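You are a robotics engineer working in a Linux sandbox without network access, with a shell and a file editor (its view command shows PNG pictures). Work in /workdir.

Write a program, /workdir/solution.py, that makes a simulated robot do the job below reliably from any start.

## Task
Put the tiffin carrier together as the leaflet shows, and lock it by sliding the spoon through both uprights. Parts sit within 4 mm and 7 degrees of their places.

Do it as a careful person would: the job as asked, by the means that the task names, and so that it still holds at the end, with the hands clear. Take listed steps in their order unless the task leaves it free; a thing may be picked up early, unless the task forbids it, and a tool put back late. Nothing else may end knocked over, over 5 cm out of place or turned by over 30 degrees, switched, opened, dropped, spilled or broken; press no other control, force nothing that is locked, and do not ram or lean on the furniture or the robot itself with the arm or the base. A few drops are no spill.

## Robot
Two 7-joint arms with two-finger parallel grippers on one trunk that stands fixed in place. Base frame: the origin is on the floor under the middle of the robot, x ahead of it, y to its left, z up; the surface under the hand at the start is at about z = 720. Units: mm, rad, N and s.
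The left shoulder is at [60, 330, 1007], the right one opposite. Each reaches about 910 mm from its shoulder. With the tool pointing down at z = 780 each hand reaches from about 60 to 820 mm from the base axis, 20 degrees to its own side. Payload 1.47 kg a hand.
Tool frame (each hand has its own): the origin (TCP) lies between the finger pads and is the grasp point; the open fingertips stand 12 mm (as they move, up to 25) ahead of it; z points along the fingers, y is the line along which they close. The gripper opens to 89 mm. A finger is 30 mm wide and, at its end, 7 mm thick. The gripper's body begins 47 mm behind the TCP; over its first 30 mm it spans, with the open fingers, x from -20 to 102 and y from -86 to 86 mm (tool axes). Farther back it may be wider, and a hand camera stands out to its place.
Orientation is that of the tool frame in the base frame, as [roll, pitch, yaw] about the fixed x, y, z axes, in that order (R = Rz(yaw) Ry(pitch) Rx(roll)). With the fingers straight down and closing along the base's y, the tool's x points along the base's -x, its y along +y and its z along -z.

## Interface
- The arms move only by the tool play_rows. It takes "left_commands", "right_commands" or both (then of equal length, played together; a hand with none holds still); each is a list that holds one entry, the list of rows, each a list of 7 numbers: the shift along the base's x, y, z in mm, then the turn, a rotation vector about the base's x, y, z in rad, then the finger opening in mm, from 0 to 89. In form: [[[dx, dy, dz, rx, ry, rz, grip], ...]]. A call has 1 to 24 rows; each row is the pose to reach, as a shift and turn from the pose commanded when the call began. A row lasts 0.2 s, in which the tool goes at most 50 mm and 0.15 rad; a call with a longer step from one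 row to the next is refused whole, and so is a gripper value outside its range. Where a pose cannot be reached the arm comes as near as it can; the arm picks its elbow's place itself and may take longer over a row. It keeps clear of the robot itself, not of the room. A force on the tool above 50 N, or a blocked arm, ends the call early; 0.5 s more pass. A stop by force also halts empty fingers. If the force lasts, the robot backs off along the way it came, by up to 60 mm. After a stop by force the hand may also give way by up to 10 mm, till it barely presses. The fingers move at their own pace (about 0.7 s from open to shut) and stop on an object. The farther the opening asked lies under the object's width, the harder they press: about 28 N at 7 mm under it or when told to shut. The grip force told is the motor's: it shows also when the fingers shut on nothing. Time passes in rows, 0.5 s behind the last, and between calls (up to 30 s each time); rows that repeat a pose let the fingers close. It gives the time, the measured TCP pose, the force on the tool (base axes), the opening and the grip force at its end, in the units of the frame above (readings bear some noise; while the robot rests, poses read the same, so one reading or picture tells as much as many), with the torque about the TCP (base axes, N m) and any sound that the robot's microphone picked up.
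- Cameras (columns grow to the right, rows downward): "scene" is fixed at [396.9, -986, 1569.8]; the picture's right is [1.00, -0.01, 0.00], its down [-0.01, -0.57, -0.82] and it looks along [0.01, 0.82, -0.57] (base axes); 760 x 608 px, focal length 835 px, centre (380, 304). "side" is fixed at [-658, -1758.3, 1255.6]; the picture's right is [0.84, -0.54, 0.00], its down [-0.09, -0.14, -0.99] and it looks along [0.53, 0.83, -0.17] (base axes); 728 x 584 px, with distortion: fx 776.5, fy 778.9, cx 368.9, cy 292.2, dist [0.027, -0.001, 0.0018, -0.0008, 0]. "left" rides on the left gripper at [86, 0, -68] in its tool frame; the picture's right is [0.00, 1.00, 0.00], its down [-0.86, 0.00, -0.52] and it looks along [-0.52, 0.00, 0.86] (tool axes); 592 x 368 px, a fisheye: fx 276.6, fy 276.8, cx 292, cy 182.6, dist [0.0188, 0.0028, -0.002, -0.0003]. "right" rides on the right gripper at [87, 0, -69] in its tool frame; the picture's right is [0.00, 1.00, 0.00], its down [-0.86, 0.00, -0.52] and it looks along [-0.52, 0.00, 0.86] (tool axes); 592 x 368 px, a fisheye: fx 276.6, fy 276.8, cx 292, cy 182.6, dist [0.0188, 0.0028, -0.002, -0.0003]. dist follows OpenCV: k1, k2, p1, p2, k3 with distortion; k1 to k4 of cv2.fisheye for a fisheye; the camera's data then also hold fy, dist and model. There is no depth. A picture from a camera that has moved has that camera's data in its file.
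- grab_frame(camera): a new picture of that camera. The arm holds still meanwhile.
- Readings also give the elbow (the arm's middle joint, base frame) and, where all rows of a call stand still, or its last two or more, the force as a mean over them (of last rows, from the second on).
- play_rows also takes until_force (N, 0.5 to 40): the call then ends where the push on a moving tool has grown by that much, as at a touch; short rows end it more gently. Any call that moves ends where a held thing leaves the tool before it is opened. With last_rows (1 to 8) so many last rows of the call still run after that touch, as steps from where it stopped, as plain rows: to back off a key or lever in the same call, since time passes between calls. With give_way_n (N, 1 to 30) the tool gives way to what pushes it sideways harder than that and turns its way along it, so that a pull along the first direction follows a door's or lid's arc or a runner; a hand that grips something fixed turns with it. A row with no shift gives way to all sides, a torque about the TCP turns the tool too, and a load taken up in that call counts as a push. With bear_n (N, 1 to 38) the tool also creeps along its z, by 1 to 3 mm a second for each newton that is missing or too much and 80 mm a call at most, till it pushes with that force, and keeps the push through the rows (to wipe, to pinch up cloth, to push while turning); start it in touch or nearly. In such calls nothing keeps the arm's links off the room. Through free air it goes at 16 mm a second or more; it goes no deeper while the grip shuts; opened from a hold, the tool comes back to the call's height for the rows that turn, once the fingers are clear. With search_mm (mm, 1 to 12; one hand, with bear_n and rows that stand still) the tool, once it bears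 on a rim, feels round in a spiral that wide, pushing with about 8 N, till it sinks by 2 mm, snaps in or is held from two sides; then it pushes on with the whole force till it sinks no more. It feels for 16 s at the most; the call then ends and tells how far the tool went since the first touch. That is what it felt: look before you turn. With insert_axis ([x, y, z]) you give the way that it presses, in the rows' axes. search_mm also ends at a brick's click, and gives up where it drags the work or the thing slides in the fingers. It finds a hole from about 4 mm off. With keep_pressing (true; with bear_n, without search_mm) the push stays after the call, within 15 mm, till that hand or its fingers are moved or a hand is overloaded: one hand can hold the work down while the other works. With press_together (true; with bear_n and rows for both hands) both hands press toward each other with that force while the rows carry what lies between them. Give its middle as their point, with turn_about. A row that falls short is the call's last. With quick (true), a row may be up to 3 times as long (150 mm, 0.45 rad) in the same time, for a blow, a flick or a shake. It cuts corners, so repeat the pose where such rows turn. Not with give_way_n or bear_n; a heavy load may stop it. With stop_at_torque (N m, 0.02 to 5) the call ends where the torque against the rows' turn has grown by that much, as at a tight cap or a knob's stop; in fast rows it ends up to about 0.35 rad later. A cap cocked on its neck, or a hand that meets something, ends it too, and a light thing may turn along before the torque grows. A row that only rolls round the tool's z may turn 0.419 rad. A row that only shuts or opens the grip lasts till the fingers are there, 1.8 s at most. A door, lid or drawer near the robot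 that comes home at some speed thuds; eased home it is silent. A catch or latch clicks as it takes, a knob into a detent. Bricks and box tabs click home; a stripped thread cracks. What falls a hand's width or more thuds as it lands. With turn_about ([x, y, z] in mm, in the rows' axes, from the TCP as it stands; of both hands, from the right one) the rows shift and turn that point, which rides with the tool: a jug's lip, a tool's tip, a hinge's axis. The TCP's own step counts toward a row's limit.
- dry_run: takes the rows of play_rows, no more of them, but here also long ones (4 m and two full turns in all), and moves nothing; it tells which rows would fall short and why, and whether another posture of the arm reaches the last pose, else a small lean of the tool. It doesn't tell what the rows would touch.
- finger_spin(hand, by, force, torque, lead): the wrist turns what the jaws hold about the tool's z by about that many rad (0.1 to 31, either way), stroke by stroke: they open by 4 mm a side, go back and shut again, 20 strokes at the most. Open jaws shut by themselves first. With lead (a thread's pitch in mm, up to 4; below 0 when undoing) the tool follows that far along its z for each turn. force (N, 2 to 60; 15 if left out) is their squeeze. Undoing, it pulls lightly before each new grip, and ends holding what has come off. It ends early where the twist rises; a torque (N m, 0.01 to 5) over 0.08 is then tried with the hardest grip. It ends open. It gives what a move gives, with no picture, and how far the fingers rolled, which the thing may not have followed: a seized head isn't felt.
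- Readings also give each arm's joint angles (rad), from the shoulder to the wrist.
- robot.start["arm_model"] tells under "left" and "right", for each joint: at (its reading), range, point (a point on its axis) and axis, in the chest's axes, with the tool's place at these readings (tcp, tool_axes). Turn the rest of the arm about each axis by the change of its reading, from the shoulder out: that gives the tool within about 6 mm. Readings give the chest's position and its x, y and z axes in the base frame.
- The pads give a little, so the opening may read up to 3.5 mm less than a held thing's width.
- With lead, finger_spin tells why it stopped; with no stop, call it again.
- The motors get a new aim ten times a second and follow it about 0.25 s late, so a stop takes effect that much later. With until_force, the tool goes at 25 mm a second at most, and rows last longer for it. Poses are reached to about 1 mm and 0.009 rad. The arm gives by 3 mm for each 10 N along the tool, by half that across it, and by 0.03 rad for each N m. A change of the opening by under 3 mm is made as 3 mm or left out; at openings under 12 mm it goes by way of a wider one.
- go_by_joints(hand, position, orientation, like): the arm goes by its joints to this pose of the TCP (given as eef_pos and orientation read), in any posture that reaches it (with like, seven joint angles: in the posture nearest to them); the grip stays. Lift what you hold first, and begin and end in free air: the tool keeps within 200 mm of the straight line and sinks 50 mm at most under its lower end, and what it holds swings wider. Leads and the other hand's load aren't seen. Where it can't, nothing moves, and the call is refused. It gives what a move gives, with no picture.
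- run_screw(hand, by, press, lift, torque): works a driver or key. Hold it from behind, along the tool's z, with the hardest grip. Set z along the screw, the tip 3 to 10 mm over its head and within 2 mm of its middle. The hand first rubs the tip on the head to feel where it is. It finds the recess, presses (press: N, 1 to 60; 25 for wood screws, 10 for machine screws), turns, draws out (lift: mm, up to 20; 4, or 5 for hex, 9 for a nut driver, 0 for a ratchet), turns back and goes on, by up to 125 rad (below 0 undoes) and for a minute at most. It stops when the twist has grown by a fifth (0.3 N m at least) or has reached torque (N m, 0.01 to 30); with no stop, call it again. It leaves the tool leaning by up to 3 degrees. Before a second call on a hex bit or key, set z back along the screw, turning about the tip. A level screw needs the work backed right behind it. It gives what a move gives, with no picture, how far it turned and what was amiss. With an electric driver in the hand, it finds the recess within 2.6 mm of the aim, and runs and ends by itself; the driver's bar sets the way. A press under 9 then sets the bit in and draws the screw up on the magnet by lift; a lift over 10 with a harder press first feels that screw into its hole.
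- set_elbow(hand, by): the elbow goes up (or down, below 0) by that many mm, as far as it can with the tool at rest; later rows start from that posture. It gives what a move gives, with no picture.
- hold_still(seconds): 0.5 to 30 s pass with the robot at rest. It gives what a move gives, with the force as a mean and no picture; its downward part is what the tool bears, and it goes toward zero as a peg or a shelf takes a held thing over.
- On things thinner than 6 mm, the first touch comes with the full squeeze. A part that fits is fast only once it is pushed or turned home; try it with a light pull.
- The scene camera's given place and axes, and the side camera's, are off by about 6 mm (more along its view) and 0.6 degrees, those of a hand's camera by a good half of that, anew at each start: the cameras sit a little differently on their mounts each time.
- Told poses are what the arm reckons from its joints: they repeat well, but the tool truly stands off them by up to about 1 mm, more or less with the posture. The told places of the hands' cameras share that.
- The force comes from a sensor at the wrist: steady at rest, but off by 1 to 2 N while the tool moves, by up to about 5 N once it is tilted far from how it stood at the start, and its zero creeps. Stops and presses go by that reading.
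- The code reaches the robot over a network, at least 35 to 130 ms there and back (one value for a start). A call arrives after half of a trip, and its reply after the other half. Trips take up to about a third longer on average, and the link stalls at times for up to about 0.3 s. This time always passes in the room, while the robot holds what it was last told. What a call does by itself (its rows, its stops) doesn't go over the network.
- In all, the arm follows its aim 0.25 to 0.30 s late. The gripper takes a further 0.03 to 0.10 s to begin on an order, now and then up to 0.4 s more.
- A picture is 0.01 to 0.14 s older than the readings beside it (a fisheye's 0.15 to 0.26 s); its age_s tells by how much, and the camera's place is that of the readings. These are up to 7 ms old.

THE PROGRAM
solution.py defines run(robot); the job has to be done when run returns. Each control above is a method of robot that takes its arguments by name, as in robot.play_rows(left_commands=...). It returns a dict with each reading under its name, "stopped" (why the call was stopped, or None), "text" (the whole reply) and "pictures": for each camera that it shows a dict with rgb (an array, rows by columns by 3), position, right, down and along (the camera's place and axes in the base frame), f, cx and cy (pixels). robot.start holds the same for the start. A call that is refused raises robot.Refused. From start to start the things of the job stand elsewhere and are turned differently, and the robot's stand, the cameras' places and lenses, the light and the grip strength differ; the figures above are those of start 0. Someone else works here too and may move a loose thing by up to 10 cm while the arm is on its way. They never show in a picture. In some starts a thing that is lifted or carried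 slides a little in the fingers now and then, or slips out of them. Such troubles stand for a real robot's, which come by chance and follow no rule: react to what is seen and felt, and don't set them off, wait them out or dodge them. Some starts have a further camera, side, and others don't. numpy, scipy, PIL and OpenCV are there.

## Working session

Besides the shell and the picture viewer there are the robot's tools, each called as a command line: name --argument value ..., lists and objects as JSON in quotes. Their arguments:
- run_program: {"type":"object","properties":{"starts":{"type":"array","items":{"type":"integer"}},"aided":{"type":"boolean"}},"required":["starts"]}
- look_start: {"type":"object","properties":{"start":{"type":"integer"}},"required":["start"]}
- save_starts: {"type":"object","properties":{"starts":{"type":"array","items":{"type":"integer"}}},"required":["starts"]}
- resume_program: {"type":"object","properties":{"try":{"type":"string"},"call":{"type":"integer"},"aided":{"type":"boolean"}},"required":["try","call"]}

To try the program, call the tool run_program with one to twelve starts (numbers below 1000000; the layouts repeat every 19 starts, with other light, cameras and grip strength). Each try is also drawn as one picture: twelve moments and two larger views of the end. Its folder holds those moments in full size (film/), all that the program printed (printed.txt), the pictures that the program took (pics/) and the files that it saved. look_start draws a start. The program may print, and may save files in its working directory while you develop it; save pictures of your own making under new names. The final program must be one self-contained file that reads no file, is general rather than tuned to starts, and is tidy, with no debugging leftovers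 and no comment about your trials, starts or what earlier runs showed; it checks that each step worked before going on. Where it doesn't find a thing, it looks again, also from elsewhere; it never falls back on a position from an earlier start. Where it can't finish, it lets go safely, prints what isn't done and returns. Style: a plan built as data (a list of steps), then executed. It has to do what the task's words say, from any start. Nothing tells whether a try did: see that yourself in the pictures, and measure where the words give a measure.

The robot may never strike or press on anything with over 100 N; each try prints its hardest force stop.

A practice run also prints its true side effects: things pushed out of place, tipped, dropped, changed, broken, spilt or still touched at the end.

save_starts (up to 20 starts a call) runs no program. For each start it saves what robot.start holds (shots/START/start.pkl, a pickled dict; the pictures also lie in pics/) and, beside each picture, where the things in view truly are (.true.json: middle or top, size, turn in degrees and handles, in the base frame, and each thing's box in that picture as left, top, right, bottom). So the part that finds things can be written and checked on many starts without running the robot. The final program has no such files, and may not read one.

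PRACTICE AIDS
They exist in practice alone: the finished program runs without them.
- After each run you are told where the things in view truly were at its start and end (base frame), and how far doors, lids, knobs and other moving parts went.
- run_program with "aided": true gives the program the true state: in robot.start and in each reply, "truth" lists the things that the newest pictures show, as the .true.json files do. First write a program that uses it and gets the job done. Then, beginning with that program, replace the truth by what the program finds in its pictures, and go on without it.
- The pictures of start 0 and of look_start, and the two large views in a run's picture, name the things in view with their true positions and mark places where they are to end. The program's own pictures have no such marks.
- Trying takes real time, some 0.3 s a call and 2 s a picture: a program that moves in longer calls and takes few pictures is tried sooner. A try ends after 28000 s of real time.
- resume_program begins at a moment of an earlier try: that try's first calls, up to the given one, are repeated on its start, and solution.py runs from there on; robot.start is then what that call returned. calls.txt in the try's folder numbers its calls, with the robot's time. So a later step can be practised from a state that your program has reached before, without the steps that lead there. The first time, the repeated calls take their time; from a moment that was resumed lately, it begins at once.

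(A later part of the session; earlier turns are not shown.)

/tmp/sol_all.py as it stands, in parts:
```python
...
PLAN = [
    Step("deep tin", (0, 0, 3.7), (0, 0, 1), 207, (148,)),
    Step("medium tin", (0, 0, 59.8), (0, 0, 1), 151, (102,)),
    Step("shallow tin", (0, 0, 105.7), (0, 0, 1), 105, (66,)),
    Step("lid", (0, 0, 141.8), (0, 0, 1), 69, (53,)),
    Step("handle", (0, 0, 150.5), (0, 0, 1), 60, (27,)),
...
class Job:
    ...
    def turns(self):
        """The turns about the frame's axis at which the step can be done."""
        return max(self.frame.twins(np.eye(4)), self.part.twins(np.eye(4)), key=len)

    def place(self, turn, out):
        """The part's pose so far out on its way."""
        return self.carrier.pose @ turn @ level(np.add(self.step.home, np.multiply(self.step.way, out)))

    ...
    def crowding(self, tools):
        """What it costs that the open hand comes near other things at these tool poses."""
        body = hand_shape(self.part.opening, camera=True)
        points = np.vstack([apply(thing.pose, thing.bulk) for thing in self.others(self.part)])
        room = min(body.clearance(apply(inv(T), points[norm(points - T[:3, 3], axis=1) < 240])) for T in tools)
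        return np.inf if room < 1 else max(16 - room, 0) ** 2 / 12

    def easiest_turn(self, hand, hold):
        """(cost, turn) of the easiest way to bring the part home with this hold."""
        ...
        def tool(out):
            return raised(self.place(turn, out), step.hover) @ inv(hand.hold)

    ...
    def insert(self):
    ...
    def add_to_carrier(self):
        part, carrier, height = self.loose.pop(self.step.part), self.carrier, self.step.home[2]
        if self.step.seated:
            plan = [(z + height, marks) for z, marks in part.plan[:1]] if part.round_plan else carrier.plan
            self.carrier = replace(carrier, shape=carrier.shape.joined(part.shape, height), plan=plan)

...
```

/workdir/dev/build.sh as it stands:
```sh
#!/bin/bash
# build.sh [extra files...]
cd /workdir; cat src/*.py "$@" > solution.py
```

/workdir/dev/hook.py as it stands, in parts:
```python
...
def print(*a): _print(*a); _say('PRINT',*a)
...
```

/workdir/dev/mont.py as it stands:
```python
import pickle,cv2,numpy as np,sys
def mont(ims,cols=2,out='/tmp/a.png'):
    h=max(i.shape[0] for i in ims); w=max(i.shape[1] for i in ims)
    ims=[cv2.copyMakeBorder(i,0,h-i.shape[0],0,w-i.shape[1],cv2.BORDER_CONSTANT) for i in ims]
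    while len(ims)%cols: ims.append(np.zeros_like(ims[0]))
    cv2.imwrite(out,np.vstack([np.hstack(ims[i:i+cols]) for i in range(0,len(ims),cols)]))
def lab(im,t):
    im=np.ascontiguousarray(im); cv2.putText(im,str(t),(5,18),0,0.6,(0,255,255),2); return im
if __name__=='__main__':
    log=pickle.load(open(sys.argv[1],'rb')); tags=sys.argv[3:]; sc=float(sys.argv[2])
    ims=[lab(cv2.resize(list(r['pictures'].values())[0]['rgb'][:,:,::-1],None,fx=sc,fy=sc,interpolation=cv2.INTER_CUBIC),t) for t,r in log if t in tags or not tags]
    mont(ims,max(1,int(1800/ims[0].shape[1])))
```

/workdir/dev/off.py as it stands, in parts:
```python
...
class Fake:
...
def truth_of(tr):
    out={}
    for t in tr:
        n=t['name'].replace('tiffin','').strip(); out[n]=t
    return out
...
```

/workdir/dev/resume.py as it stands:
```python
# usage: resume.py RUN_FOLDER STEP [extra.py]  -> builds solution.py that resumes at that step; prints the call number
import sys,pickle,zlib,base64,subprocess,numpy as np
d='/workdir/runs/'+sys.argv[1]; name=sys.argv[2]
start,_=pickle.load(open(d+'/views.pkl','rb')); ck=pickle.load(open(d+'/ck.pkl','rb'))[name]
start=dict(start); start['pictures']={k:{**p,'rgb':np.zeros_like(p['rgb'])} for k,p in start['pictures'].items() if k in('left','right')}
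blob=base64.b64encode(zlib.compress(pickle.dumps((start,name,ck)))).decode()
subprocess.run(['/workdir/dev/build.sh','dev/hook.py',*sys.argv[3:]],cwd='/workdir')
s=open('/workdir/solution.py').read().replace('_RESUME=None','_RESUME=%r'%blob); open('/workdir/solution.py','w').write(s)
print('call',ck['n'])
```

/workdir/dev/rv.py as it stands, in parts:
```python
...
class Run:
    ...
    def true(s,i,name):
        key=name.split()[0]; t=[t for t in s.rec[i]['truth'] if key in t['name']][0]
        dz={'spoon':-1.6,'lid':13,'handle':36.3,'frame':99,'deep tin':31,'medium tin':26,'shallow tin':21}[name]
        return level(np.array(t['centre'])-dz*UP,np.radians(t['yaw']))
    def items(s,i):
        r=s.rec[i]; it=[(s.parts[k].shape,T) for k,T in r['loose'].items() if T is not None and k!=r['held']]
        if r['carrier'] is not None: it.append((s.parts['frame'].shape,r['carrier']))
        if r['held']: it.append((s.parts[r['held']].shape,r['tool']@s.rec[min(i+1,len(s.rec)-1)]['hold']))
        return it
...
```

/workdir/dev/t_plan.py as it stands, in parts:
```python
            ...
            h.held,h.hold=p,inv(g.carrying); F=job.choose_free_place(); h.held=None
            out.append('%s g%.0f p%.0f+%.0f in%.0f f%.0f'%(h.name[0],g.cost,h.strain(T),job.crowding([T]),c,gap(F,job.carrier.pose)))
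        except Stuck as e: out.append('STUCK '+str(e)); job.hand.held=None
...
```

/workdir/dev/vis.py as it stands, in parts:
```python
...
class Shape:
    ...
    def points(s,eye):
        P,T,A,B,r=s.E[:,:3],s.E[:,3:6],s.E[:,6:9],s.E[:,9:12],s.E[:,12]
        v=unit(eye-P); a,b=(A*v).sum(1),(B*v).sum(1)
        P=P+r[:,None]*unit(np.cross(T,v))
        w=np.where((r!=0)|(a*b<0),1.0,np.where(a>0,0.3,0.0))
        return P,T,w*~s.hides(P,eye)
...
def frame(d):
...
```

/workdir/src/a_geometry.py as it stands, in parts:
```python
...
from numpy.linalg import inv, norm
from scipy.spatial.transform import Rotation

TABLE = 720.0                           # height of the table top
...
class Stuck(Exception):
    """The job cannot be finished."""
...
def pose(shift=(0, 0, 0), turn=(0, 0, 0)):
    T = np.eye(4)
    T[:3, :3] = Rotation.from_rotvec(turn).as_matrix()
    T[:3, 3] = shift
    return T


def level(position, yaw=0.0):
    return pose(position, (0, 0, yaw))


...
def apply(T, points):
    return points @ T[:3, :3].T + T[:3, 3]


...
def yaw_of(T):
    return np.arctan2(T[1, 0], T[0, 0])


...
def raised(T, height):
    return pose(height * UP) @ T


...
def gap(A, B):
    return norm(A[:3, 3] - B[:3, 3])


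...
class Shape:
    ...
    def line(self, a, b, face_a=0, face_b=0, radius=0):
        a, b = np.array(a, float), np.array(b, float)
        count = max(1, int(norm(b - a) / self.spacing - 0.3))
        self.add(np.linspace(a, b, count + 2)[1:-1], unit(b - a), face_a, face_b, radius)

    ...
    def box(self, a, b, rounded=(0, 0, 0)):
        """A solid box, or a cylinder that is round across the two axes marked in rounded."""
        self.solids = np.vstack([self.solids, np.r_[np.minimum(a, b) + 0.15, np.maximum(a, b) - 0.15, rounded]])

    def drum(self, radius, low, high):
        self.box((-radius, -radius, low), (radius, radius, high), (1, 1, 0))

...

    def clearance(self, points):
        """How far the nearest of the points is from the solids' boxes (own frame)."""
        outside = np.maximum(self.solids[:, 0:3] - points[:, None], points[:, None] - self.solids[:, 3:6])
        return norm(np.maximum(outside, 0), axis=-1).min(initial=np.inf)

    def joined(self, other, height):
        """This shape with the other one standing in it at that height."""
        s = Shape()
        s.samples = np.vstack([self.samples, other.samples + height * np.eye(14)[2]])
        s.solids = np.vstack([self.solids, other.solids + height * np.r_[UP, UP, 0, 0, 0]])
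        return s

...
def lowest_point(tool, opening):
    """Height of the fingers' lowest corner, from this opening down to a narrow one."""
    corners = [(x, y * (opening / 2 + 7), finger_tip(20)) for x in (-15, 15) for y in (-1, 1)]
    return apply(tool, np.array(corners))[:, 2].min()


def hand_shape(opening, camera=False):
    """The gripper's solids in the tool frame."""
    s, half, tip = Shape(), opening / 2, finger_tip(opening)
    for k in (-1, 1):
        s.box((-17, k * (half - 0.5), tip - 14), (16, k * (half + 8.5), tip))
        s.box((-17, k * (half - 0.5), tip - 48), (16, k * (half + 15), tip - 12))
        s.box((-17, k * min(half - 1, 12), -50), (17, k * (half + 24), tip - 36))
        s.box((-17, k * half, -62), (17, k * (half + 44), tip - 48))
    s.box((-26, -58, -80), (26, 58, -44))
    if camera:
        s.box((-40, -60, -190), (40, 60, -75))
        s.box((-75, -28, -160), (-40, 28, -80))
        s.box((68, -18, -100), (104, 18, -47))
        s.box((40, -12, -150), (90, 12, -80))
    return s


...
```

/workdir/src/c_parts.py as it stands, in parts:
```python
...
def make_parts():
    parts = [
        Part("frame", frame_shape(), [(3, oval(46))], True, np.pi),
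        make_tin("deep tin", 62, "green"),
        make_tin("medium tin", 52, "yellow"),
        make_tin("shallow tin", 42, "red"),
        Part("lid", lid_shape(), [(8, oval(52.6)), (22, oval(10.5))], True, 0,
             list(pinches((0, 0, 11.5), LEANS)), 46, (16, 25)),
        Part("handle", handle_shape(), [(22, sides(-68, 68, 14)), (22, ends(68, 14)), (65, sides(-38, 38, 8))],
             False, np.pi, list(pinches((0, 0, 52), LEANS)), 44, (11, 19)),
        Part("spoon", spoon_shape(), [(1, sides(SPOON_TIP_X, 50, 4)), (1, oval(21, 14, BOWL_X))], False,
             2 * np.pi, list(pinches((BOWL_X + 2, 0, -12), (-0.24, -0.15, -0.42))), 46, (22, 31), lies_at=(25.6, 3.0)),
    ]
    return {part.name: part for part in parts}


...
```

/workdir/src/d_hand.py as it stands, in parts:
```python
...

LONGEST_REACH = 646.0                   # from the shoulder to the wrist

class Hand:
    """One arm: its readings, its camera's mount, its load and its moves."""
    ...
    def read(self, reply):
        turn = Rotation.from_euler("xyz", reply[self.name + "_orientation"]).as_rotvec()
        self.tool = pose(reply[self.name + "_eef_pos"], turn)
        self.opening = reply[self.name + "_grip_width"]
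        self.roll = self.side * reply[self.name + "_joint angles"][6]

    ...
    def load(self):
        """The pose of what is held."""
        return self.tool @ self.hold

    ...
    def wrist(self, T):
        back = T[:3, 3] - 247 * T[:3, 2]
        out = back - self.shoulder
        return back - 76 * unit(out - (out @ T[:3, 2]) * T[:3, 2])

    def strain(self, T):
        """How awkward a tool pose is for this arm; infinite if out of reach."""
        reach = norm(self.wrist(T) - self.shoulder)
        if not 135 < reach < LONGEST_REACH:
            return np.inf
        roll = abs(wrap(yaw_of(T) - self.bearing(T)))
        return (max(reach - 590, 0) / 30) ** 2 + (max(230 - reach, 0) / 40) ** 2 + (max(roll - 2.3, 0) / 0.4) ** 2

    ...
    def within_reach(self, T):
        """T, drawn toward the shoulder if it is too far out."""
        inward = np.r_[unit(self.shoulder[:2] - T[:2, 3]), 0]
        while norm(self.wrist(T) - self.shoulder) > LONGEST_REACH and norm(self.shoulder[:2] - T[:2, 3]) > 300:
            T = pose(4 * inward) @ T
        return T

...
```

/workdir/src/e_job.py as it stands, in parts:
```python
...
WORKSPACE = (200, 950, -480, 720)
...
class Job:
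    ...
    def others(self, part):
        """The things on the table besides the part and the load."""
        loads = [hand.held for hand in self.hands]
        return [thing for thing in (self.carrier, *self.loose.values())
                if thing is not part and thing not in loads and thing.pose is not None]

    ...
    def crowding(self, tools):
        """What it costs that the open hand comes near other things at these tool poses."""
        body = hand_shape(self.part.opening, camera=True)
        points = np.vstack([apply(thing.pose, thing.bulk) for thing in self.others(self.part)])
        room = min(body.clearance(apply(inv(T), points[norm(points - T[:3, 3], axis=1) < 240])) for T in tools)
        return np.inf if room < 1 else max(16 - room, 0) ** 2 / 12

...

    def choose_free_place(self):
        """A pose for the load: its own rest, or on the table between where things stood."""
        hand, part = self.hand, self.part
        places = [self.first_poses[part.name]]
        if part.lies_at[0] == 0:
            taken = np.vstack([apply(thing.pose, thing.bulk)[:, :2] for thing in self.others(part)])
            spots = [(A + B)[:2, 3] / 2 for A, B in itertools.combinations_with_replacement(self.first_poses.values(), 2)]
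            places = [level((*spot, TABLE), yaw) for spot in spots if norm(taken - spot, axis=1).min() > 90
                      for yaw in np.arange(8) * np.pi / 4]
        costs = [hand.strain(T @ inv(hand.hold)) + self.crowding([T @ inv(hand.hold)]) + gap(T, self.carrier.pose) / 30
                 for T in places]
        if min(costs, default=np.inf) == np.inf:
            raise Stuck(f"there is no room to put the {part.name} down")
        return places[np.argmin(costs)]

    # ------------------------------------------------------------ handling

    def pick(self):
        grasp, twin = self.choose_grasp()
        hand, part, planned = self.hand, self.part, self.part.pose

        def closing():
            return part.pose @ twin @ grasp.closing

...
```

```bash
cd /workdir && cat > /tmp/t2.py <<'EOF'
import sys,json; sys.path.insert(0,'/workdir/dev')
from off import *
NAMES={'carrier':'frame','deep tin':'deep  tin','medium tin':'medium  tin','shallow tin':'shallow  tin','lid':'lid','handle':'handle','spoon':'spoon'}
n=6
start=pickle.load(open(f'shots/{n}/start.pkl','rb')); tr={}
for f in glob.glob(f'shots/{n}/pics/*.true.json'):
    j=json.load(open(f)); tr.update(truth_of(j if isinstance(j,list) else j['things']))
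for k,t in tr.items(): print(k,t['centre'],t['yaw'],t['size'])
job=Job(Fake(start))
for p in [job.carrier,*job.loose.values()]:
    t=tr[NAMES[p.name]]; p.pose=job.first_poses[p.name]=level((*t['centre'][:2],TABLE+p.lies_at[0]),np.radians(t['yaw']))
job.step=PLAN[0]; job.add_to_carrier(); job.step=PLAN[1]; job.part=job.loose['medium tin']
for h in job.hands:
    print(h.name,h.shoulder)
    for g in job.part.grasps:
        r=[norm(h.wrist(job.place(t,o)@g.carrying)-h.shoulder) for t in job.turns() for o in (0,151)]
        q=[norm(h.wrist(job.part.pose@t@g.closing)-h.shoulder) for t in job.turns()]
        if min(max(r[:2]),max(r[2:]))<670 and min(q)<670: print(g.cost,np.array(r),np.array(q),job.easiest_turn(h,inv(g.carrying))[0],[job.crowding([job.place(t,0)@g.carrying]) for t in job.turns()])
EOF
python /tmp/t2.py
```

```text
frame [540.0, 225.0, 819.0] -43.0 [122.0, 92.0, 198.0]
deep  tin [570.0, 419.0, 751.0] 15.0 [132.0, 104.0, 62.0]
medium  tin [646.0, -301.0, 746.0] -47.0 [132.0, 104.0, 52.0]
shallow  tin [878.0, 177.0, 741.0] -108.0 [132.0, 104.0, 42.0]
lid [506.0, -26.0, 733.0] 84.0 [106.0, 106.0, 26.0]
handle [664.0, 61.0, 756.0] -19.0 [136.0, 40.0, 73.0]
spoon [730.0, 251.0, 744.0] -90.0 [187.0, 28.0, 6.0]
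left [  60.1  329.9 1007.1]
right [  60.1 -330.1 1007.1]
0 [610.93 646.05 712.27 742.62] [472.76 550.57] inf [0.0, 0.0]
6.0 [610.93 646.05 712.27 742.62] [529.93 496.16] inf [0.0, 0.0]
6.0 [610.93 646.05 712.27 742.62] [423.99 612.69] inf [0.0, 0.0]
2.4000000000000004 [610.65 645.21 715.9  745.81] [512.24 519.95] inf [inf, inf]
8.4 [610.65 645.21 715.9  745.81] [566.45 466.81] inf [inf, inf]
8.4 [610.65 645.21 715.9  745.81] [462.62 584.09] inf [inf, inf]
2.4000000000000004 [615.11 649.71 712.02 741.88] [437.6 585.3] inf [inf, inf]
8.4 [615.11 649.71 712.02 741.88] [497.4  529.76] inf [inf, inf]
8.4 [615.11 649.71 712.02 741.88] [389.98 645.11] inf [inf, inf]
4.199999999999999 [612.51 645.05 720.32 748.52] [543.4  500.42] inf [inf, inf]
10.2 [612.51 645.05 720.32 748.52] [595.32 448.58] inf [inf, inf]
10.2 [612.51 645.05 720.32 748.52] [493.36 565.77] inf [inf, inf]
4.199999999999999 [620.21 652.82 713.63 741.73] [415.03 612.97] inf [inf, inf]
10.2 [620.21 652.82 713.63 741.73] [476.39 556.8 ] inf [inf, inf]
10.2 [620.21 652.82 713.63 741.73] [368.87 670.95] inf [inf, inf]
0 [712.27 742.62 610.93 646.05] [550.57 472.76] inf [0.0, 0.0]
6.0 [712.27 742.62 610.93 646.05] [612.69 423.99] inf [0.0, 0.0]
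6.0 [712.27 742.62 610.93 646.05] [496.16 529.93] inf [0.0, 0.0]
2.4000000000000004 [712.02 741.88 615.11 649.71] [585.3 437.6] inf [inf, inf]
8.4 [712.02 741.88 615.11 649.71] [645.11 389.98] inf [inf, inf]
8.4 [712.02 741.88 615.11 649.71] [529.76 497.4 ] inf [inf, inf]
2.4000000000000004 [715.9  745.81 610.65 645.21] [519.95 512.24] inf [inf, inf]
8.4 [715.9  745.81 610.65 645.21] [584.09 462.62] inf [inf, inf]
8.4 [715.9  745.81 610.65 645.21] [466.81 566.45] inf [inf, inf]
4.199999999999999 [713.63 741.73 620.21 652.82] [612.97 415.03] inf [inf, inf]
10.2 [713.63 741.73 620.21 652.82] [670.95 368.87] inf [inf, inf]
10.2 [713.63 741.73 620.21 652.82] [556.8  476.39] inf [inf, inf]
4.199999999999999 [720.32 748.52 612.51 645.05] [500.42 543.4 ] inf [inf, inf]
10.2 [720.32 748.52 612.51 645.05] [565.77 493.36] inf [inf, inf]
10.2 [720.32 748.52 612.51 645.05] [448.58 595.32] inf [inf, inf]
```

```bash
cd /workdir && cat > dev/ed.py <<'EOF'
G='/workdir/src/a_geometry.py'; V='/workdir/src/b_vision.py'; P='/workdir/src/c_parts.py'; H='/workdir/src/d_hand.py'; J='/workdir/src/e_job.py'; K='/workdir/dev/hook.py'
def sub(f,a,b):
    s=open(f).read(); assert s.count(a)==1,(f,a,s.count(a)); open(f,'w').write(s.replace(a,b))
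def between(f,a,b,new):
    s=open(f).read(); i=s.index(a); j=s.index(b,i); open(f,'w').write(s[:i]+new+s[j:])
EOF
PYTHONPATH=dev python - <<'EOF'
from ed import *
sub(G,'from scipy.spatial.transform','from scipy.spatial import Delaunay\nfrom scipy.spatial.transform')
between(J,'    def choose_free_place','    # ------------------------------------------------------------ handling','''    def choose_free_place(self):
        """A pose for the load near the carrier: its own rest, or bare table among or before the parts."""
        hand, part = self.hand, self.part
        places = [self.first_poses[part.name]]
        if part.lies_at[0] == 0:
            stood = np.array([T[:2, 3] for T in self.first_poses.values()])
            spots = np.mgrid[WORKSPACE[0]:WORKSPACE[1]:20, WORKSPACE[2]:WORKSPACE[3]:20].reshape(2, -1).T
            spots = spots[Delaunay(np.vstack([stood, stood * (0, 1) + (380, 0)])).find_simplex(spots) >= 0]
            taken = np.vstack([apply(thing.pose, thing.bulk)[:, :2] for thing in self.others(part)])
            places = [level((*spot, TABLE), yaw) for spot in spots if norm(taken - spot, axis=1).min() > 85
                      for yaw in np.arange(8) * np.pi / 4]

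        def cost(T):
            return hand.strain(T @ inv(hand.hold)) + gap(T, self.carrier.pose) / 30

        options = [(cost(T) + self.crowding([T @ inv(hand.hold)]), T) for T in sorted(places, key=cost)[:80]]
        cost, place = min(options, key=lambda option: option[0], default=(np.inf, None))
        if cost == np.inf:
            raise Stuck(f"there is no room to put the {part.name} down")
        return place

''')
sub(H,'LONGEST_REACH = 646.0 ','LONGEST_REACH = 648.0 ')
sub(H,'''    def strain(self, T):
        """How awkward a tool pose is for this arm; infinite if out of reach."""
        reach = norm(self.wrist(T) - self.shoulder)
        if not 135 < reach < LONGEST_REACH:''','''    def strain(self, T):
        """How awkward a tool pose is for this arm; infinite if out of reach. An empty hand plans with a margin."""
        reach = norm(self.wrist(T) - self.shoulder)
        if not 135 < reach < LONGEST_REACH - (0 if self.held else 2.5):''')
sub(H,'> LONGEST_REACH and norm','> LONGEST_REACH - 2 and norm')
EOF
sed -i "s/gap(F,job.carrier.pose)))/gap(F,job.carrier.pose))+(str(F[:2,3]) if c==np.inf else ''))/" dev/t_plan.py; python dev/t_plan.py
```

```text
0 l g0 p0+0 in0 f132 | l g0 p0+0 in0 f144 | l g0 p0+0 in1 f144 | l g0 p0+0 in6 f144 | l g0 p0+0 in0 f139 | l g0 p0+0 in2 f230 9s
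1 l g0 p0+0 in0 f137 | r g0 p0+0 in0 f155 | l g0 p0+0 in1 f137 | l g0 p0+0 in6 f137 | l g0 p0+0 in0 f138 | l g1 p0+0 in6 f198 9s
2 l g0 p0+0 in0 f136 | r g0 p0+0 in0 f139 | l g0 p0+0 in1 f139 | l g0 p0+0 in6 f139 | l g0 p0+0 in0 f139 | r g0 p0+0 in2 f249 7s
3 l g0 p0+0 in0 f132 | l g0 p0+0 in0 f138 | l g0 p0+0 in1 f138 | l g0 p0+0 in6 f138 | l g0 p0+0 in0 f138 | l g0 p0+0 in2 f232 6s
4 l g0 p0+0 in0 f141 | r g0 p0+0 in0 f141 | l g0 p0+0 in1 f158 | l g0 p0+0 in6 f141 | l g0 p0+0 in0 f141 | l g0 p0+0 in2 f174 7s
5 l g0 p0+0 in0 f136 | l g0 p0+0 in0 f139 | l g0 p0+0 in1 f139 | l g0 p0+0 in6 f144 | l g0 p0+0 in0 f139 | l g0 p0+0 in2 f223 7s
6 l g0 p0+0 in0 f131 | r g0 p0+0 ininf f140[400. 220.] | l g6 p2+0 in1 f138 | l g0 p0+0 in6 f138 | l g0 p0+0 in0 f138 | l g0 p2+0 in2 f193 4s
7 l g0 p0+0 in0 f131 | l g0 p0+0 in0 f137 | l g0 p0+0 in1 f137 | l g0 p0+0 in6 f137 | r g0 p0+0 in0 f138 | STUCK the spoon cannot be reached 5s
8 l g0 p1+0 in0 f132 | l g0 p0+0 in0 f141 | l g0 p0+0 in1 f141 | l g0 p0+0 in6 f143 | l g0 p0+0 in0 f143 | l g0 p0+0 in2 f320 6s
9 r g0 p0+0 in0 f134 | r g0 p0+0 in0 f137 | l g0 p0+0 in2 f137 | r g0 p0+0 in6 f137 | r g2 p0+0 in0 f137 | r g0 p1+0 in2 f357 6s
10 l g0 p0+0 in0 f136 | l g0 p0+0 in0 f139 | l g0 p0+0 in1 f137 | l g0 p0+0 in6 f137 | l g0 p0+0 in0 f139 | r g2 p1+0 in1 f231 6s
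11 l g0 p0+0 in0 f133 | r g0 p0+0 in0 f137 | l g0 p0+0 in1 f137 | l g0 p0+0 in6 f137 | l g0 p0+0 in0 f141 | l g0 p0+0 in2 f253 7s
12 l g0 p0+0 in0 f134 | r g0 p0+0 in0 f146 | l g0 p0+0 in1 f144 | l g0 p0+0 in6 f144 | l g0 p0+0 in0 f140 | l g0 p0+0 in2 f235 6s
13 l g0 p0+0 in0 f132 | l g0 p0+0 in0 f139 | l g0 p0+0 in1 f139 | l g0 p0+0 in6 f139 | l g0 p0+0 in0 f139 | l g1 p0+8 in2 f225 7s
14 l g0 p0+0 in0 f133 | r g0 p0+0 in0 f150 | l g0 p0+0 in1 f139 | l g0 p0+0 in6 f139 | l g0 p0+0 in0 f139 | l g0 p0+0 in2 f253 7s
15 l g0 p0+0 in0 f141 | r g0 p0+0 in0 f153 | l g0 p0+0 in1 f153 | l g0 p0+0 in6 f145 | l g0 p0+0 in0 f137 | l g0 p0+0 in2 f291 6s
16 l g0 p0+0 in0 f132 | r g0 p0+0 in0 f152 | l g0 p0+0 in1 f152 | l g0 p0+0 in6 f152 | l g0 p0+0 in0 f139 | r g0 p0+0 in2 f226 5s
17 l g0 p0+0 in0 f135 | l g0 p0+0 in0 f139 | l g0 p0+0 in1 f139 | l g0 p0+0 in6 f142 | l g0 p0+0 in0 f137 | l g0 p0+0 in2 f266 8s
18 l g0 p0+0 in0 f134 | r g0 p0+0 in0 f137 | l g0 p0+0 in1 f137 | l g0 p0+0 in6 f137 | l g0 p0+0 in0 f139 | l g1 p0+0 in2 f230 5s
```

```bash
cd /workdir && cat > /tmp/t2.py <<'EOF'
import sys,json; sys.path.insert(0,'/workdir/dev')
from off import *
NAMES={'carrier':'frame','deep tin':'deep  tin','medium tin':'medium  tin','shallow tin':'shallow  tin','lid':'lid','handle':'handle','spoon':'spoon'}
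for n in (7,13):
  start=pickle.load(open(f'shots/{n}/start.pkl','rb')); tr={}
  for f in glob.glob(f'shots/{n}/pics/*.true.json'):
    j=json.load(open(f)); tr.update(truth_of(j if isinstance(j,list) else j['things']))
  for k,t in tr.items(): print(k,t['centre'],t['yaw'],t['size'])
  job=Job(Fake(start))
  for p in [job.carrier,*job.loose.values()]:
    t=tr[NAMES[p.name]]; p.pose=job.first_poses[p.name]=level((*t['centre'][:2],TABLE+p.lies_at[0]),np.radians(t['yaw']))
  for st in PLAN[:5]: job.step=st; job.add_to_carrier()
  job.step=PLAN[5]; job.part=job.loose['spoon']
  for h in job.hands:
    for g in job.part.grasps:
        T=job.part.pose@g.closing
        print(h.name,g.cost,norm(h.wrist(T)-h.shoulder),[h.strain(raised(T,z)) for z in (0,35,70)],[job.crowding([raised(T,z)]) for z in (0,35,70,140,210)],lowest_point(T,46)-TABLE,job.easiest_turn(h,inv(g.carrying))[0])
EOF
python /tmp/t2.py
```

```text
frame [474.0, 149.0, 819.0] 80.0 [122.0, 92.0, 198.0]
deep  tin [329.0, 430.0, 751.0] -73.0 [132.0, 104.0, 62.0]
medium  tin [381.0, -248.0, 746.0] 130.0 [132.0, 104.0, 52.0]
shallow  tin [557.0, 501.0, 741.0] -93.0 [132.0, 104.0, 42.0]
lid [345.0, -50.0, 733.0] -65.0 [106.0, 106.0, 26.0]
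handle [572.0, -143.0, 756.0] -133.0 [136.0, 40.0, 73.0]
spoon [580.0, 301.0, 744.0] -90.0 [187.0, 28.0, 6.0]
leaflet [763.0, -27.0, 853.0] -89.0 [420.0, 193.0, 265.0]
left 0.0 470.3029113148385 [0.0, 0.0, 0.0] [inf, inf, np.float64(5.780113426029552), 0.0, 0.0] 12.82292962011843 1.612224357847247
left 1.08 463.32027307266213 [0.0, 0.0, 0.0] [inf, inf, np.float64(1.5435067464999708), 0.0, 0.0] 12.80898313765124 1.72640092682584
left 2.16 486.92464706918423 [0.0, 0.0, 0.0] [inf, inf, inf, 0.0, 0.0] 12.869528847750189 0.6462483800931285
right 0.0 641.6977483513978 [np.float64(3.0155930548387038), np.float64(3.0082308510867874), np.float64(3.2226746201304346)] [inf, inf, np.float64(5.780113426029552), 0.0, 0.0] 12.82292962011843 1.8957880873425466
right 1.08 657.5773522374163 [inf, inf, inf] [inf, inf, np.float64(1.5435067464999708), 0.0, 0.0] 12.80898313765124 2.0159884245283317
right 2.16 613.4994550618749 [np.float64(0.655667629571559), np.float64(0.5939577483754372), np.float64(0.6323792516872778)] [inf, inf, inf, 0.0, 0.0] 12.869528847750189 0.91828136122203
frame [492.0, 95.0, 819.0] 65.0 [122.0, 92.0, 198.0]
deep  tin [393.0, 281.0, 751.0] -3.0 [132.0, 104.0, 62.0]
medium  tin [330.0, -250.0, 746.0] -80.0 [132.0, 104.0, 52.0]
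shallow  tin [554.0, 495.0, 741.0] -67.0 [132.0, 104.0, 42.0]
lid [349.0, -88.0, 733.0] 112.0 [106.0, 106.0, 26.0]
handle [551.0, -69.0, 756.0] -116.0 [136.0, 40.0, 73.0]
spoon [580.0, 301.0, 744.0] -90.0 [187.0, 28.0, 6.0]
left 0.0 470.39876078184375 [0.0, 0.0, 0.0] [inf, np.float64(16.041558931026334), np.float64(5.900525764428888), 0.0, 0.0] 12.82292962011843 1.612224357847247
left 1.08 463.4167646395106 [0.0, 0.0, 0.0] [np.float64(8.320950855206766), np.float64(2.4013486959073957), np.float64(0.0037586125270809407), 0.0, 0.0] 12.80898313765124 1.72640092682584
left 2.16 487.0221323913857 [0.0, 0.0, 0.0] [inf, inf, inf, 0.0, 0.0] 12.869528847750189 0.646248380093135
right 0.0 641.778818575607 [np.float64(3.0248111628470418), np.float64(3.015572316727232), np.float64(3.228332215851081)] [inf, np.float64(16.041558931026334), np.float64(5.900525764428888), 0.0, 0.0] 12.82292962011843 2.706161207084652
right 1.08 657.6532395209014 [inf, inf, inf] [np.float64(8.320950855206766), np.float64(2.4013486959073957), np.float64(0.0037586125270809407), 0.0, 0.0] 12.80898313765124 2.8291404563825733
right 2.16 613.5932939582134 [np.float64(0.6604793273961632), np.float64(0.5976898804512969), np.float64(0.6353741972751542)] [inf, inf, inf, 0.0, 0.0] 12.869528847750189 1.7231394140686969
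```

```bash
cd /workdir && cat > /tmp/t3.py <<'EOF'
import sys,json; sys.path.insert(0,'/workdir/dev')
from off import *
ims=[]
for n,cam in ((0,'scene'),(3,'scene'),(5,'scene'),(7,'scene'),(11,'scene'),(15,'scene')):
    start=pickle.load(open(f'shots/{n}/start.pkl','rb')); p=start['pictures'][cam]
    R=np.column_stack([p[a] for a in('right','down','along')]); o=np.array(p['position'])
    def pr(X): q=(X-o)@R; return q[:,:2]/q[:,2:]*p['f']+(p['cx'],p['cy'])
    hs=[Hand(Fake(start),k) for k in('left','right')]; h=min(hs,key=lambda h:norm(h.tool[:3,3]-o))
    sc=4; im=cv2.resize(p['rgb'][:,:,::-1],None,fx=sc,fy=sc,interpolation=cv2.INTER_CUBIC).copy()
    for s in hand_shape(89,True).solids[8:]:
        c=np.array(list(itertools.product(*zip(s[:3],s[3:6])))); q=(pr(apply(h.tool,c))*sc).astype(int)
        for i in range(8):
            for b in (1,2,4):
                if not i&b: cv2.line(im,tuple(map(int,q[i])),tuple(map(int,q[i|b])),(0,0,255),1)
    u,v=(pr(apply(h.tool,np.array([[0,0,-90.]])))[0]*sc).astype(int); im=cv2.copyMakeBorder(im,450,450,450,450,0)
    ims.append(lab(im[v+50:v+850,u+150:u+750],f'{n} yaw {np.degrees(yaw_of(h.tool)):.0f}'))
mont(ims,3)
EOF
python /tmp/t3.py
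```

```text
(no output)
```

View /tmp/a.png

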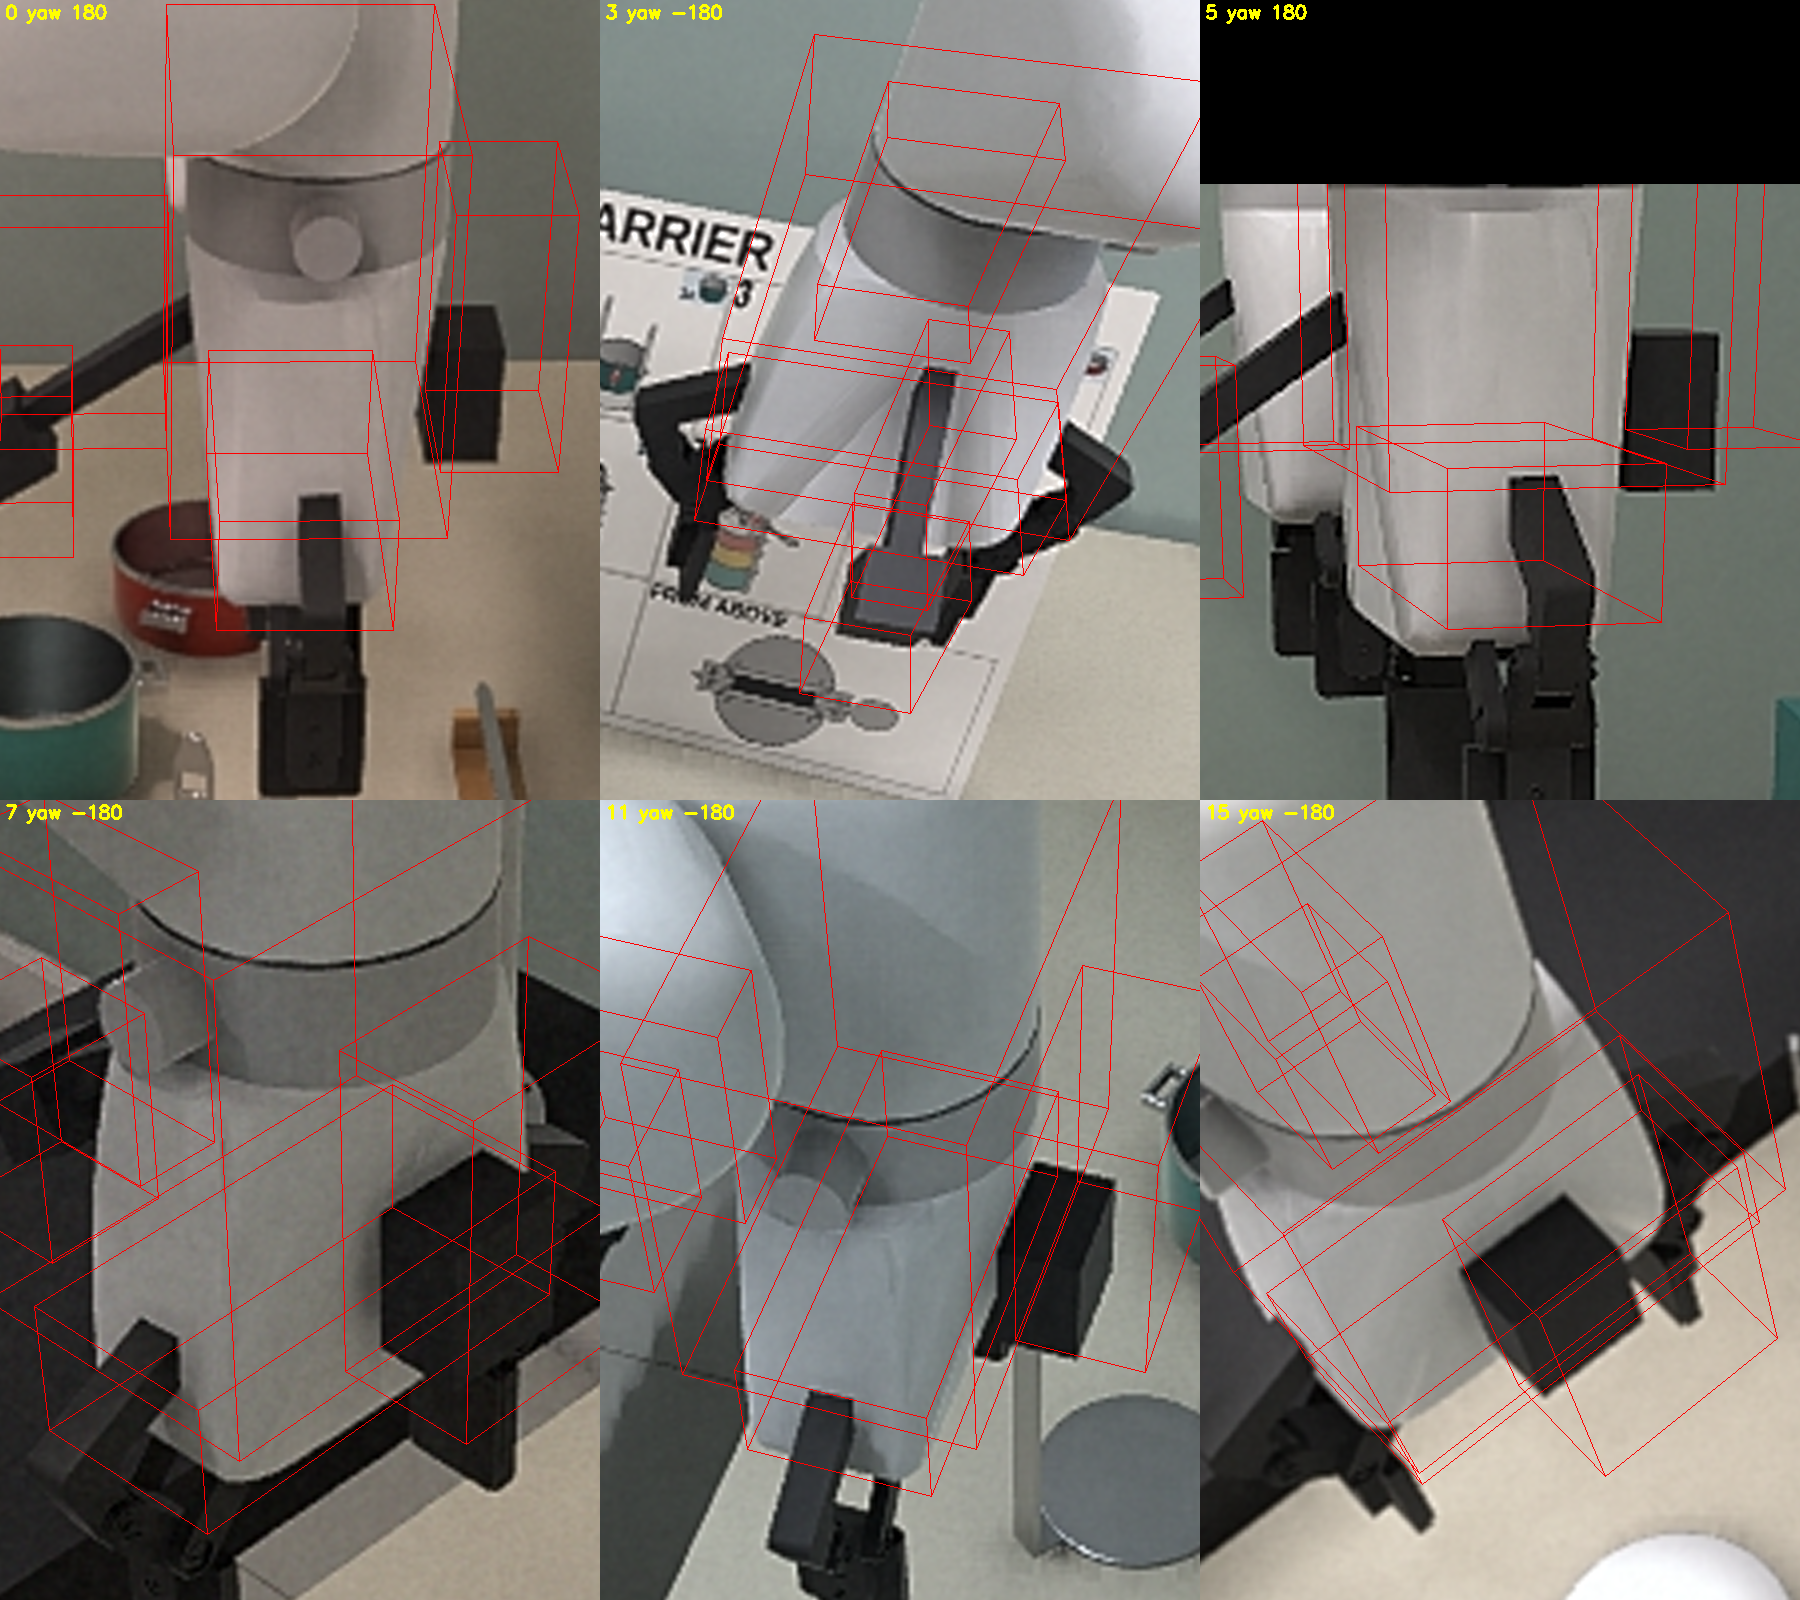

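```bash
cd /workdir && PYTHONPATH=dev python - <<'EOF'
from ed import *
between(G,'    def clearance(self','    def joined(','''    def clearance(self, points):
        """How far the nearest of the points is from the solids (own frame)."""
        low, high, rounded = self.solids[:, 0:3], self.solids[:, 3:6], self.solids[:, 6:9]
        off, half = np.abs(points[:, None] - (low + high) / 2), (high - low) / 2
        flat = norm(np.maximum(off - half, 0) * (1 - rounded), axis=-1)
        radial = np.maximum(norm(off * rounded, axis=-1) - (half * rounded).max(1), 0)
        return np.hypot(flat, radial).min(initial=np.inf)

''')
sub(G,'''        s.box((-40, -60, -190), (40, 60, -75))
        s.box((-75, -28, -160), (-40, 28, -80))
''','''        s.box((-31, -54, -115), (31, 54, -75))
        s.box((-14, -60, -175), (14, 60, -75))
        s.drum(43, -240, -100)
        s.box((-66, -22, -130), (-30, 22, -76))
''')
sub(G,'def hand_shape(opening, camera=False):\n    """The gripper\'s solids in the tool frame."""','def hand_shape(opening, whole=False):\n    """The gripper\'s solids in the tool frame; if whole, with its wrist and camera."""')
sub(G,'    if camera:','    if whole:')
sub(J,'camera=True','whole=True')
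sub(P,'(-0.24, -0.15, -0.42)','(-0.24, -0.15, -0.42, 0)')
EOF
python /tmp/t2.py | grep -v "^right" | cut -c1-230
```

```text
frame [474.0, 149.0, 819.0] 80.0 [122.0, 92.0, 198.0]
deep  tin [329.0, 430.0, 751.0] -73.0 [132.0, 104.0, 62.0]
medium  tin [381.0, -248.0, 746.0] 130.0 [132.0, 104.0, 52.0]
shallow  tin [557.0, 501.0, 741.0] -93.0 [132.0, 104.0, 42.0]
lid [345.0, -50.0, 733.0] -65.0 [106.0, 106.0, 26.0]
handle [572.0, -143.0, 756.0] -133.0 [136.0, 40.0, 73.0]
spoon [580.0, 301.0, 744.0] -90.0 [187.0, 28.0, 6.0]
leaflet [763.0, -27.0, 853.0] -89.0 [420.0, 193.0, 265.0]
left 0.0 470.3029113148385 [0.0, 0.0, 0.0] [np.float64(13.445056221422353), np.float64(10.407332201956182), np.float64(5.7801134260295575), 0.0, 0.0] 12.82292962011843 1.612224357847247
left 1.08 463.32027307266213 [0.0, 0.0, 0.0] [np.float64(7.797355393695099), np.float64(4.270379484414092), np.float64(1.5435067464999708), 0.0, 0.0] 12.80898313765124 1.72640092682584
left 2.16 486.92464706918423 [0.0, 0.0, 0.0] [inf, inf, inf, 0.0, 0.0] 12.869528847750189 0.6462483800931285
left 2.88 453.9518377277157 [0.0, 0.0, 0.0] [np.float64(0.010128426288762498), np.float64(0.010128426288762498), np.float64(0.4225331775108115), 0.0, 0.0] 12.800000000000068 1.9975244960185314
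frame [492.0, 95.0, 819.0] 65.0 [122.0, 92.0, 198.0]
deep  tin [393.0, 281.0, 751.0] -3.0 [132.0, 104.0, 62.0]
medium  tin [330.0, -250.0, 746.0] -80.0 [132.0, 104.0, 52.0]
shallow  tin [554.0, 495.0, 741.0] -67.0 [132.0, 104.0, 42.0]
lid [349.0, -88.0, 733.0] 112.0 [106.0, 106.0, 26.0]
handle [551.0, -69.0, 756.0] -116.0 [136.0, 40.0, 73.0]
spoon [580.0, 301.0, 744.0] -90.0 [187.0, 28.0, 6.0]
left 0.0 470.39876078184375 [0.0, 0.0, 0.0] [np.float64(0.825724717758904), np.float64(1.9225239993369099), 0.0, 0.0, 0.0] 12.82292962011843 1.612224357847247
left 1.08 463.4167646395106 [0.0, 0.0, 0.0] [0.0, 0.0, 0.0, 0.0, 0.0] 12.80898313765124 1.72640092682584
left 2.16 487.0221323913857 [0.0, 0.0, 0.0] [inf, inf, np.float64(16.139890485027717), 0.0, 0.0] 12.869528847750189 0.646248380093135
left 2.88 454.0514938614737 [0.0, 0.0, 0.0] [0.0, 0.0, 0.0, 0.0, 0.0] 12.800000000000068 1.9975244960185459
```

```bash
cd /workdir && dev/build.sh dev/hook.py && python -c "import ast;ast.parse(open('solution.py').read())" && python -m pyflakes solution.py 2>/dev/null | head
```

```text
(no output)
```

run_program --starts '[25,26,28]' --aided true

```text
start 25: the program ran to its end; ended at 766 s after 334 calls; force stops 0; side effects: none; picture: runs/011_start25/film.png
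truly, at the start (base frame, mm): tiffin frame middle [540.0, 225.0, 819.0], turned -43.0 degrees; deep tiffin tin middle [570.0, 419.0, 751.0], turned 15.0 degrees; medium tiffin tin middle [646.0, -301.0, 746.0], turned -47.0 degrees; shallow tiffin tin middle [878.0, 177.0, 741.0], turned -108.0 degrees; tiffin lid middle [506.0, -26.0, 733.0], turned 84.0 degrees; tiffin handle middle [664.0, 61.0, 756.0], turned -19.0 degrees; tiffin spoon middle [730.0, 251.0, 744.0], turned -90.0 degrees
truly, at the end (base frame, mm): tiffin frame middle [573.0, 195.0, 819.0], turned -42.0 degrees; deep tiffin tin middle [574.0, 196.0, 755.0], turned -41.0 degrees; medium tiffin tin middle [573.0, 196.0, 806.0], turned 138.0 degrees; shallow tiffin tin middle [574.0, 195.0, 847.0], turned -42.0 degrees; tiffin lid middle [574.0, 195.0, 875.0], turned 72.0 degrees; tiffin handle middle [575.0, 194.0, 907.0], turned -43.0 degrees; tiffin spoon middle [730.0, 250.0, 744.0], turned -90.0 degrees
The deep tin is in place.
The medium tin is in place.
The shallow tin is in place.
The lid is in place.
The handle is in place.
Setback: the left arm did not get there (out of reach).
Setback: the left arm did not get there (out of reach).
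Setback: the left arm did not get there (out of reach).
Setback: the left arm did not get there (out of reach).
Setback: the spoon has met an upright.
Setback: the spoon has met an upright.
Setback: the carrier is not where it was.
Setback: the spoon has met an upright.
Setback: the carrier is not where it was.
Setback: the spoon has met an upright.
Setback: the carrier is not where it was.
Setback: the spoon has met an upright.
Stopping: the spoon would not go home. Not done: spoon.

start 26: the program ran to its end; ended at 619 s after 266 calls; force stops 0; side effects: none; picture: runs/011_start26/film.png
truly, at the start (base frame, mm): tiffin frame middle [474.0, 149.0, 819.0], turned 80.0 degrees; deep tiffin tin middle [329.0, 430.0, 751.0], turned -73.0 degrees; medium tiffin tin middle [381.0, -248.0, 746.0], turned 130.0 degrees; shallow tiffin tin middle [557.0, 501.0, 741.0], turned -93.0 degrees; tiffin lid middle [345.0, -50.0, 733.0], turned -65.0 degrees; tiffin handle middle [572.0, -143.0, 756.0], turned -133.0 degrees; tiffin spoon middle [580.0, 301.0, 744.0], turned -90.0 degrees; leaflet middle [763.0, -27.0, 853.0], turned -89.0 degrees
truly, at the end (base frame, mm): tiffin frame middle [474.0, 149.0, 819.0], turned 79.0 degrees; deep tiffin tin middle [475.0, 149.0, 755.0], turned -101.0 degrees; medium tiffin tin middle [474.0, 149.0, 806.0], turned -101.0 degrees; shallow tiffin tin middle [474.0, 149.0, 847.0], turned 79.0 degrees; tiffin lid middle [474.0, 149.0, 875.0], turned 169.0 degrees; tiffin handle middle [610.0, -154.0, 735.0], turned -140.0 degrees; tiffin spoon middle [580.0, 301.0, 744.0], turned -90.0 degrees
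The deep tin is in place.
Setback: the medium tin has left the fingers.
The medium tin is in place.
The shallow tin is in place.
Setback: the lid has left the fingers.
The lid is in place.
Setback: the handle has left the fingers.
Stopping: the handle cannot be found. Not done: handle, spoon.

start 28: the program ran to its end; ended at 477 s after 235 calls; force stops 0; side effects: none; picture: runs/011_start28/film.png
truly, at the start (base frame, mm): tiffin frame middle [557.0, -148.0, 819.0], turned -90.0 degrees; deep tiffin tin middle [426.0, 137.0, 751.0], turned -147.0 degrees; medium tiffin tin middle [617.0, -327.0, 746.0], turned 62.0 degrees; shallow tiffin tin middle [616.0, 391.0, 741.0], turned -154.0 degrees; tiffin lid middle [413.0, -38.0, 733.0], turned -172.0 degrees; tiffin handle middle [586.0, -4.0, 756.0], turned 57.0 degrees; tiffin spoon middle [630.0, 201.0, 744.0], turned -90.0 degrees
truly, at the end (base frame, mm): tiffin frame middle [557.0, -148.0, 819.0], turned -90.0 degrees; deep tiffin tin middle [558.0, -147.0, 755.0], turned -90.0 degrees; medium tiffin tin middle [558.0, -147.0, 806.0], turned 90.0 degrees; shallow tiffin tin middle [556.0, -149.0, 847.0], turned 90.0 degrees; tiffin lid middle [557.0, -148.0, 875.0], turned 156.0 degrees; tiffin handle middle [557.0, -147.0, 907.0], turned 90.0 degrees; tiffin spoon middle [671.0, -230.0, 723.0], turned -79.0 degrees
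The deep tin is in place.
The medium tin is in place.
The shallow tin is in place.
The lid is in place.
The handle is in place.
Setback: the spoon has left the fingers.
Setback: the spoon is not where it was.
Stopping: the spoon cannot be reached. Not done: spoon.
```

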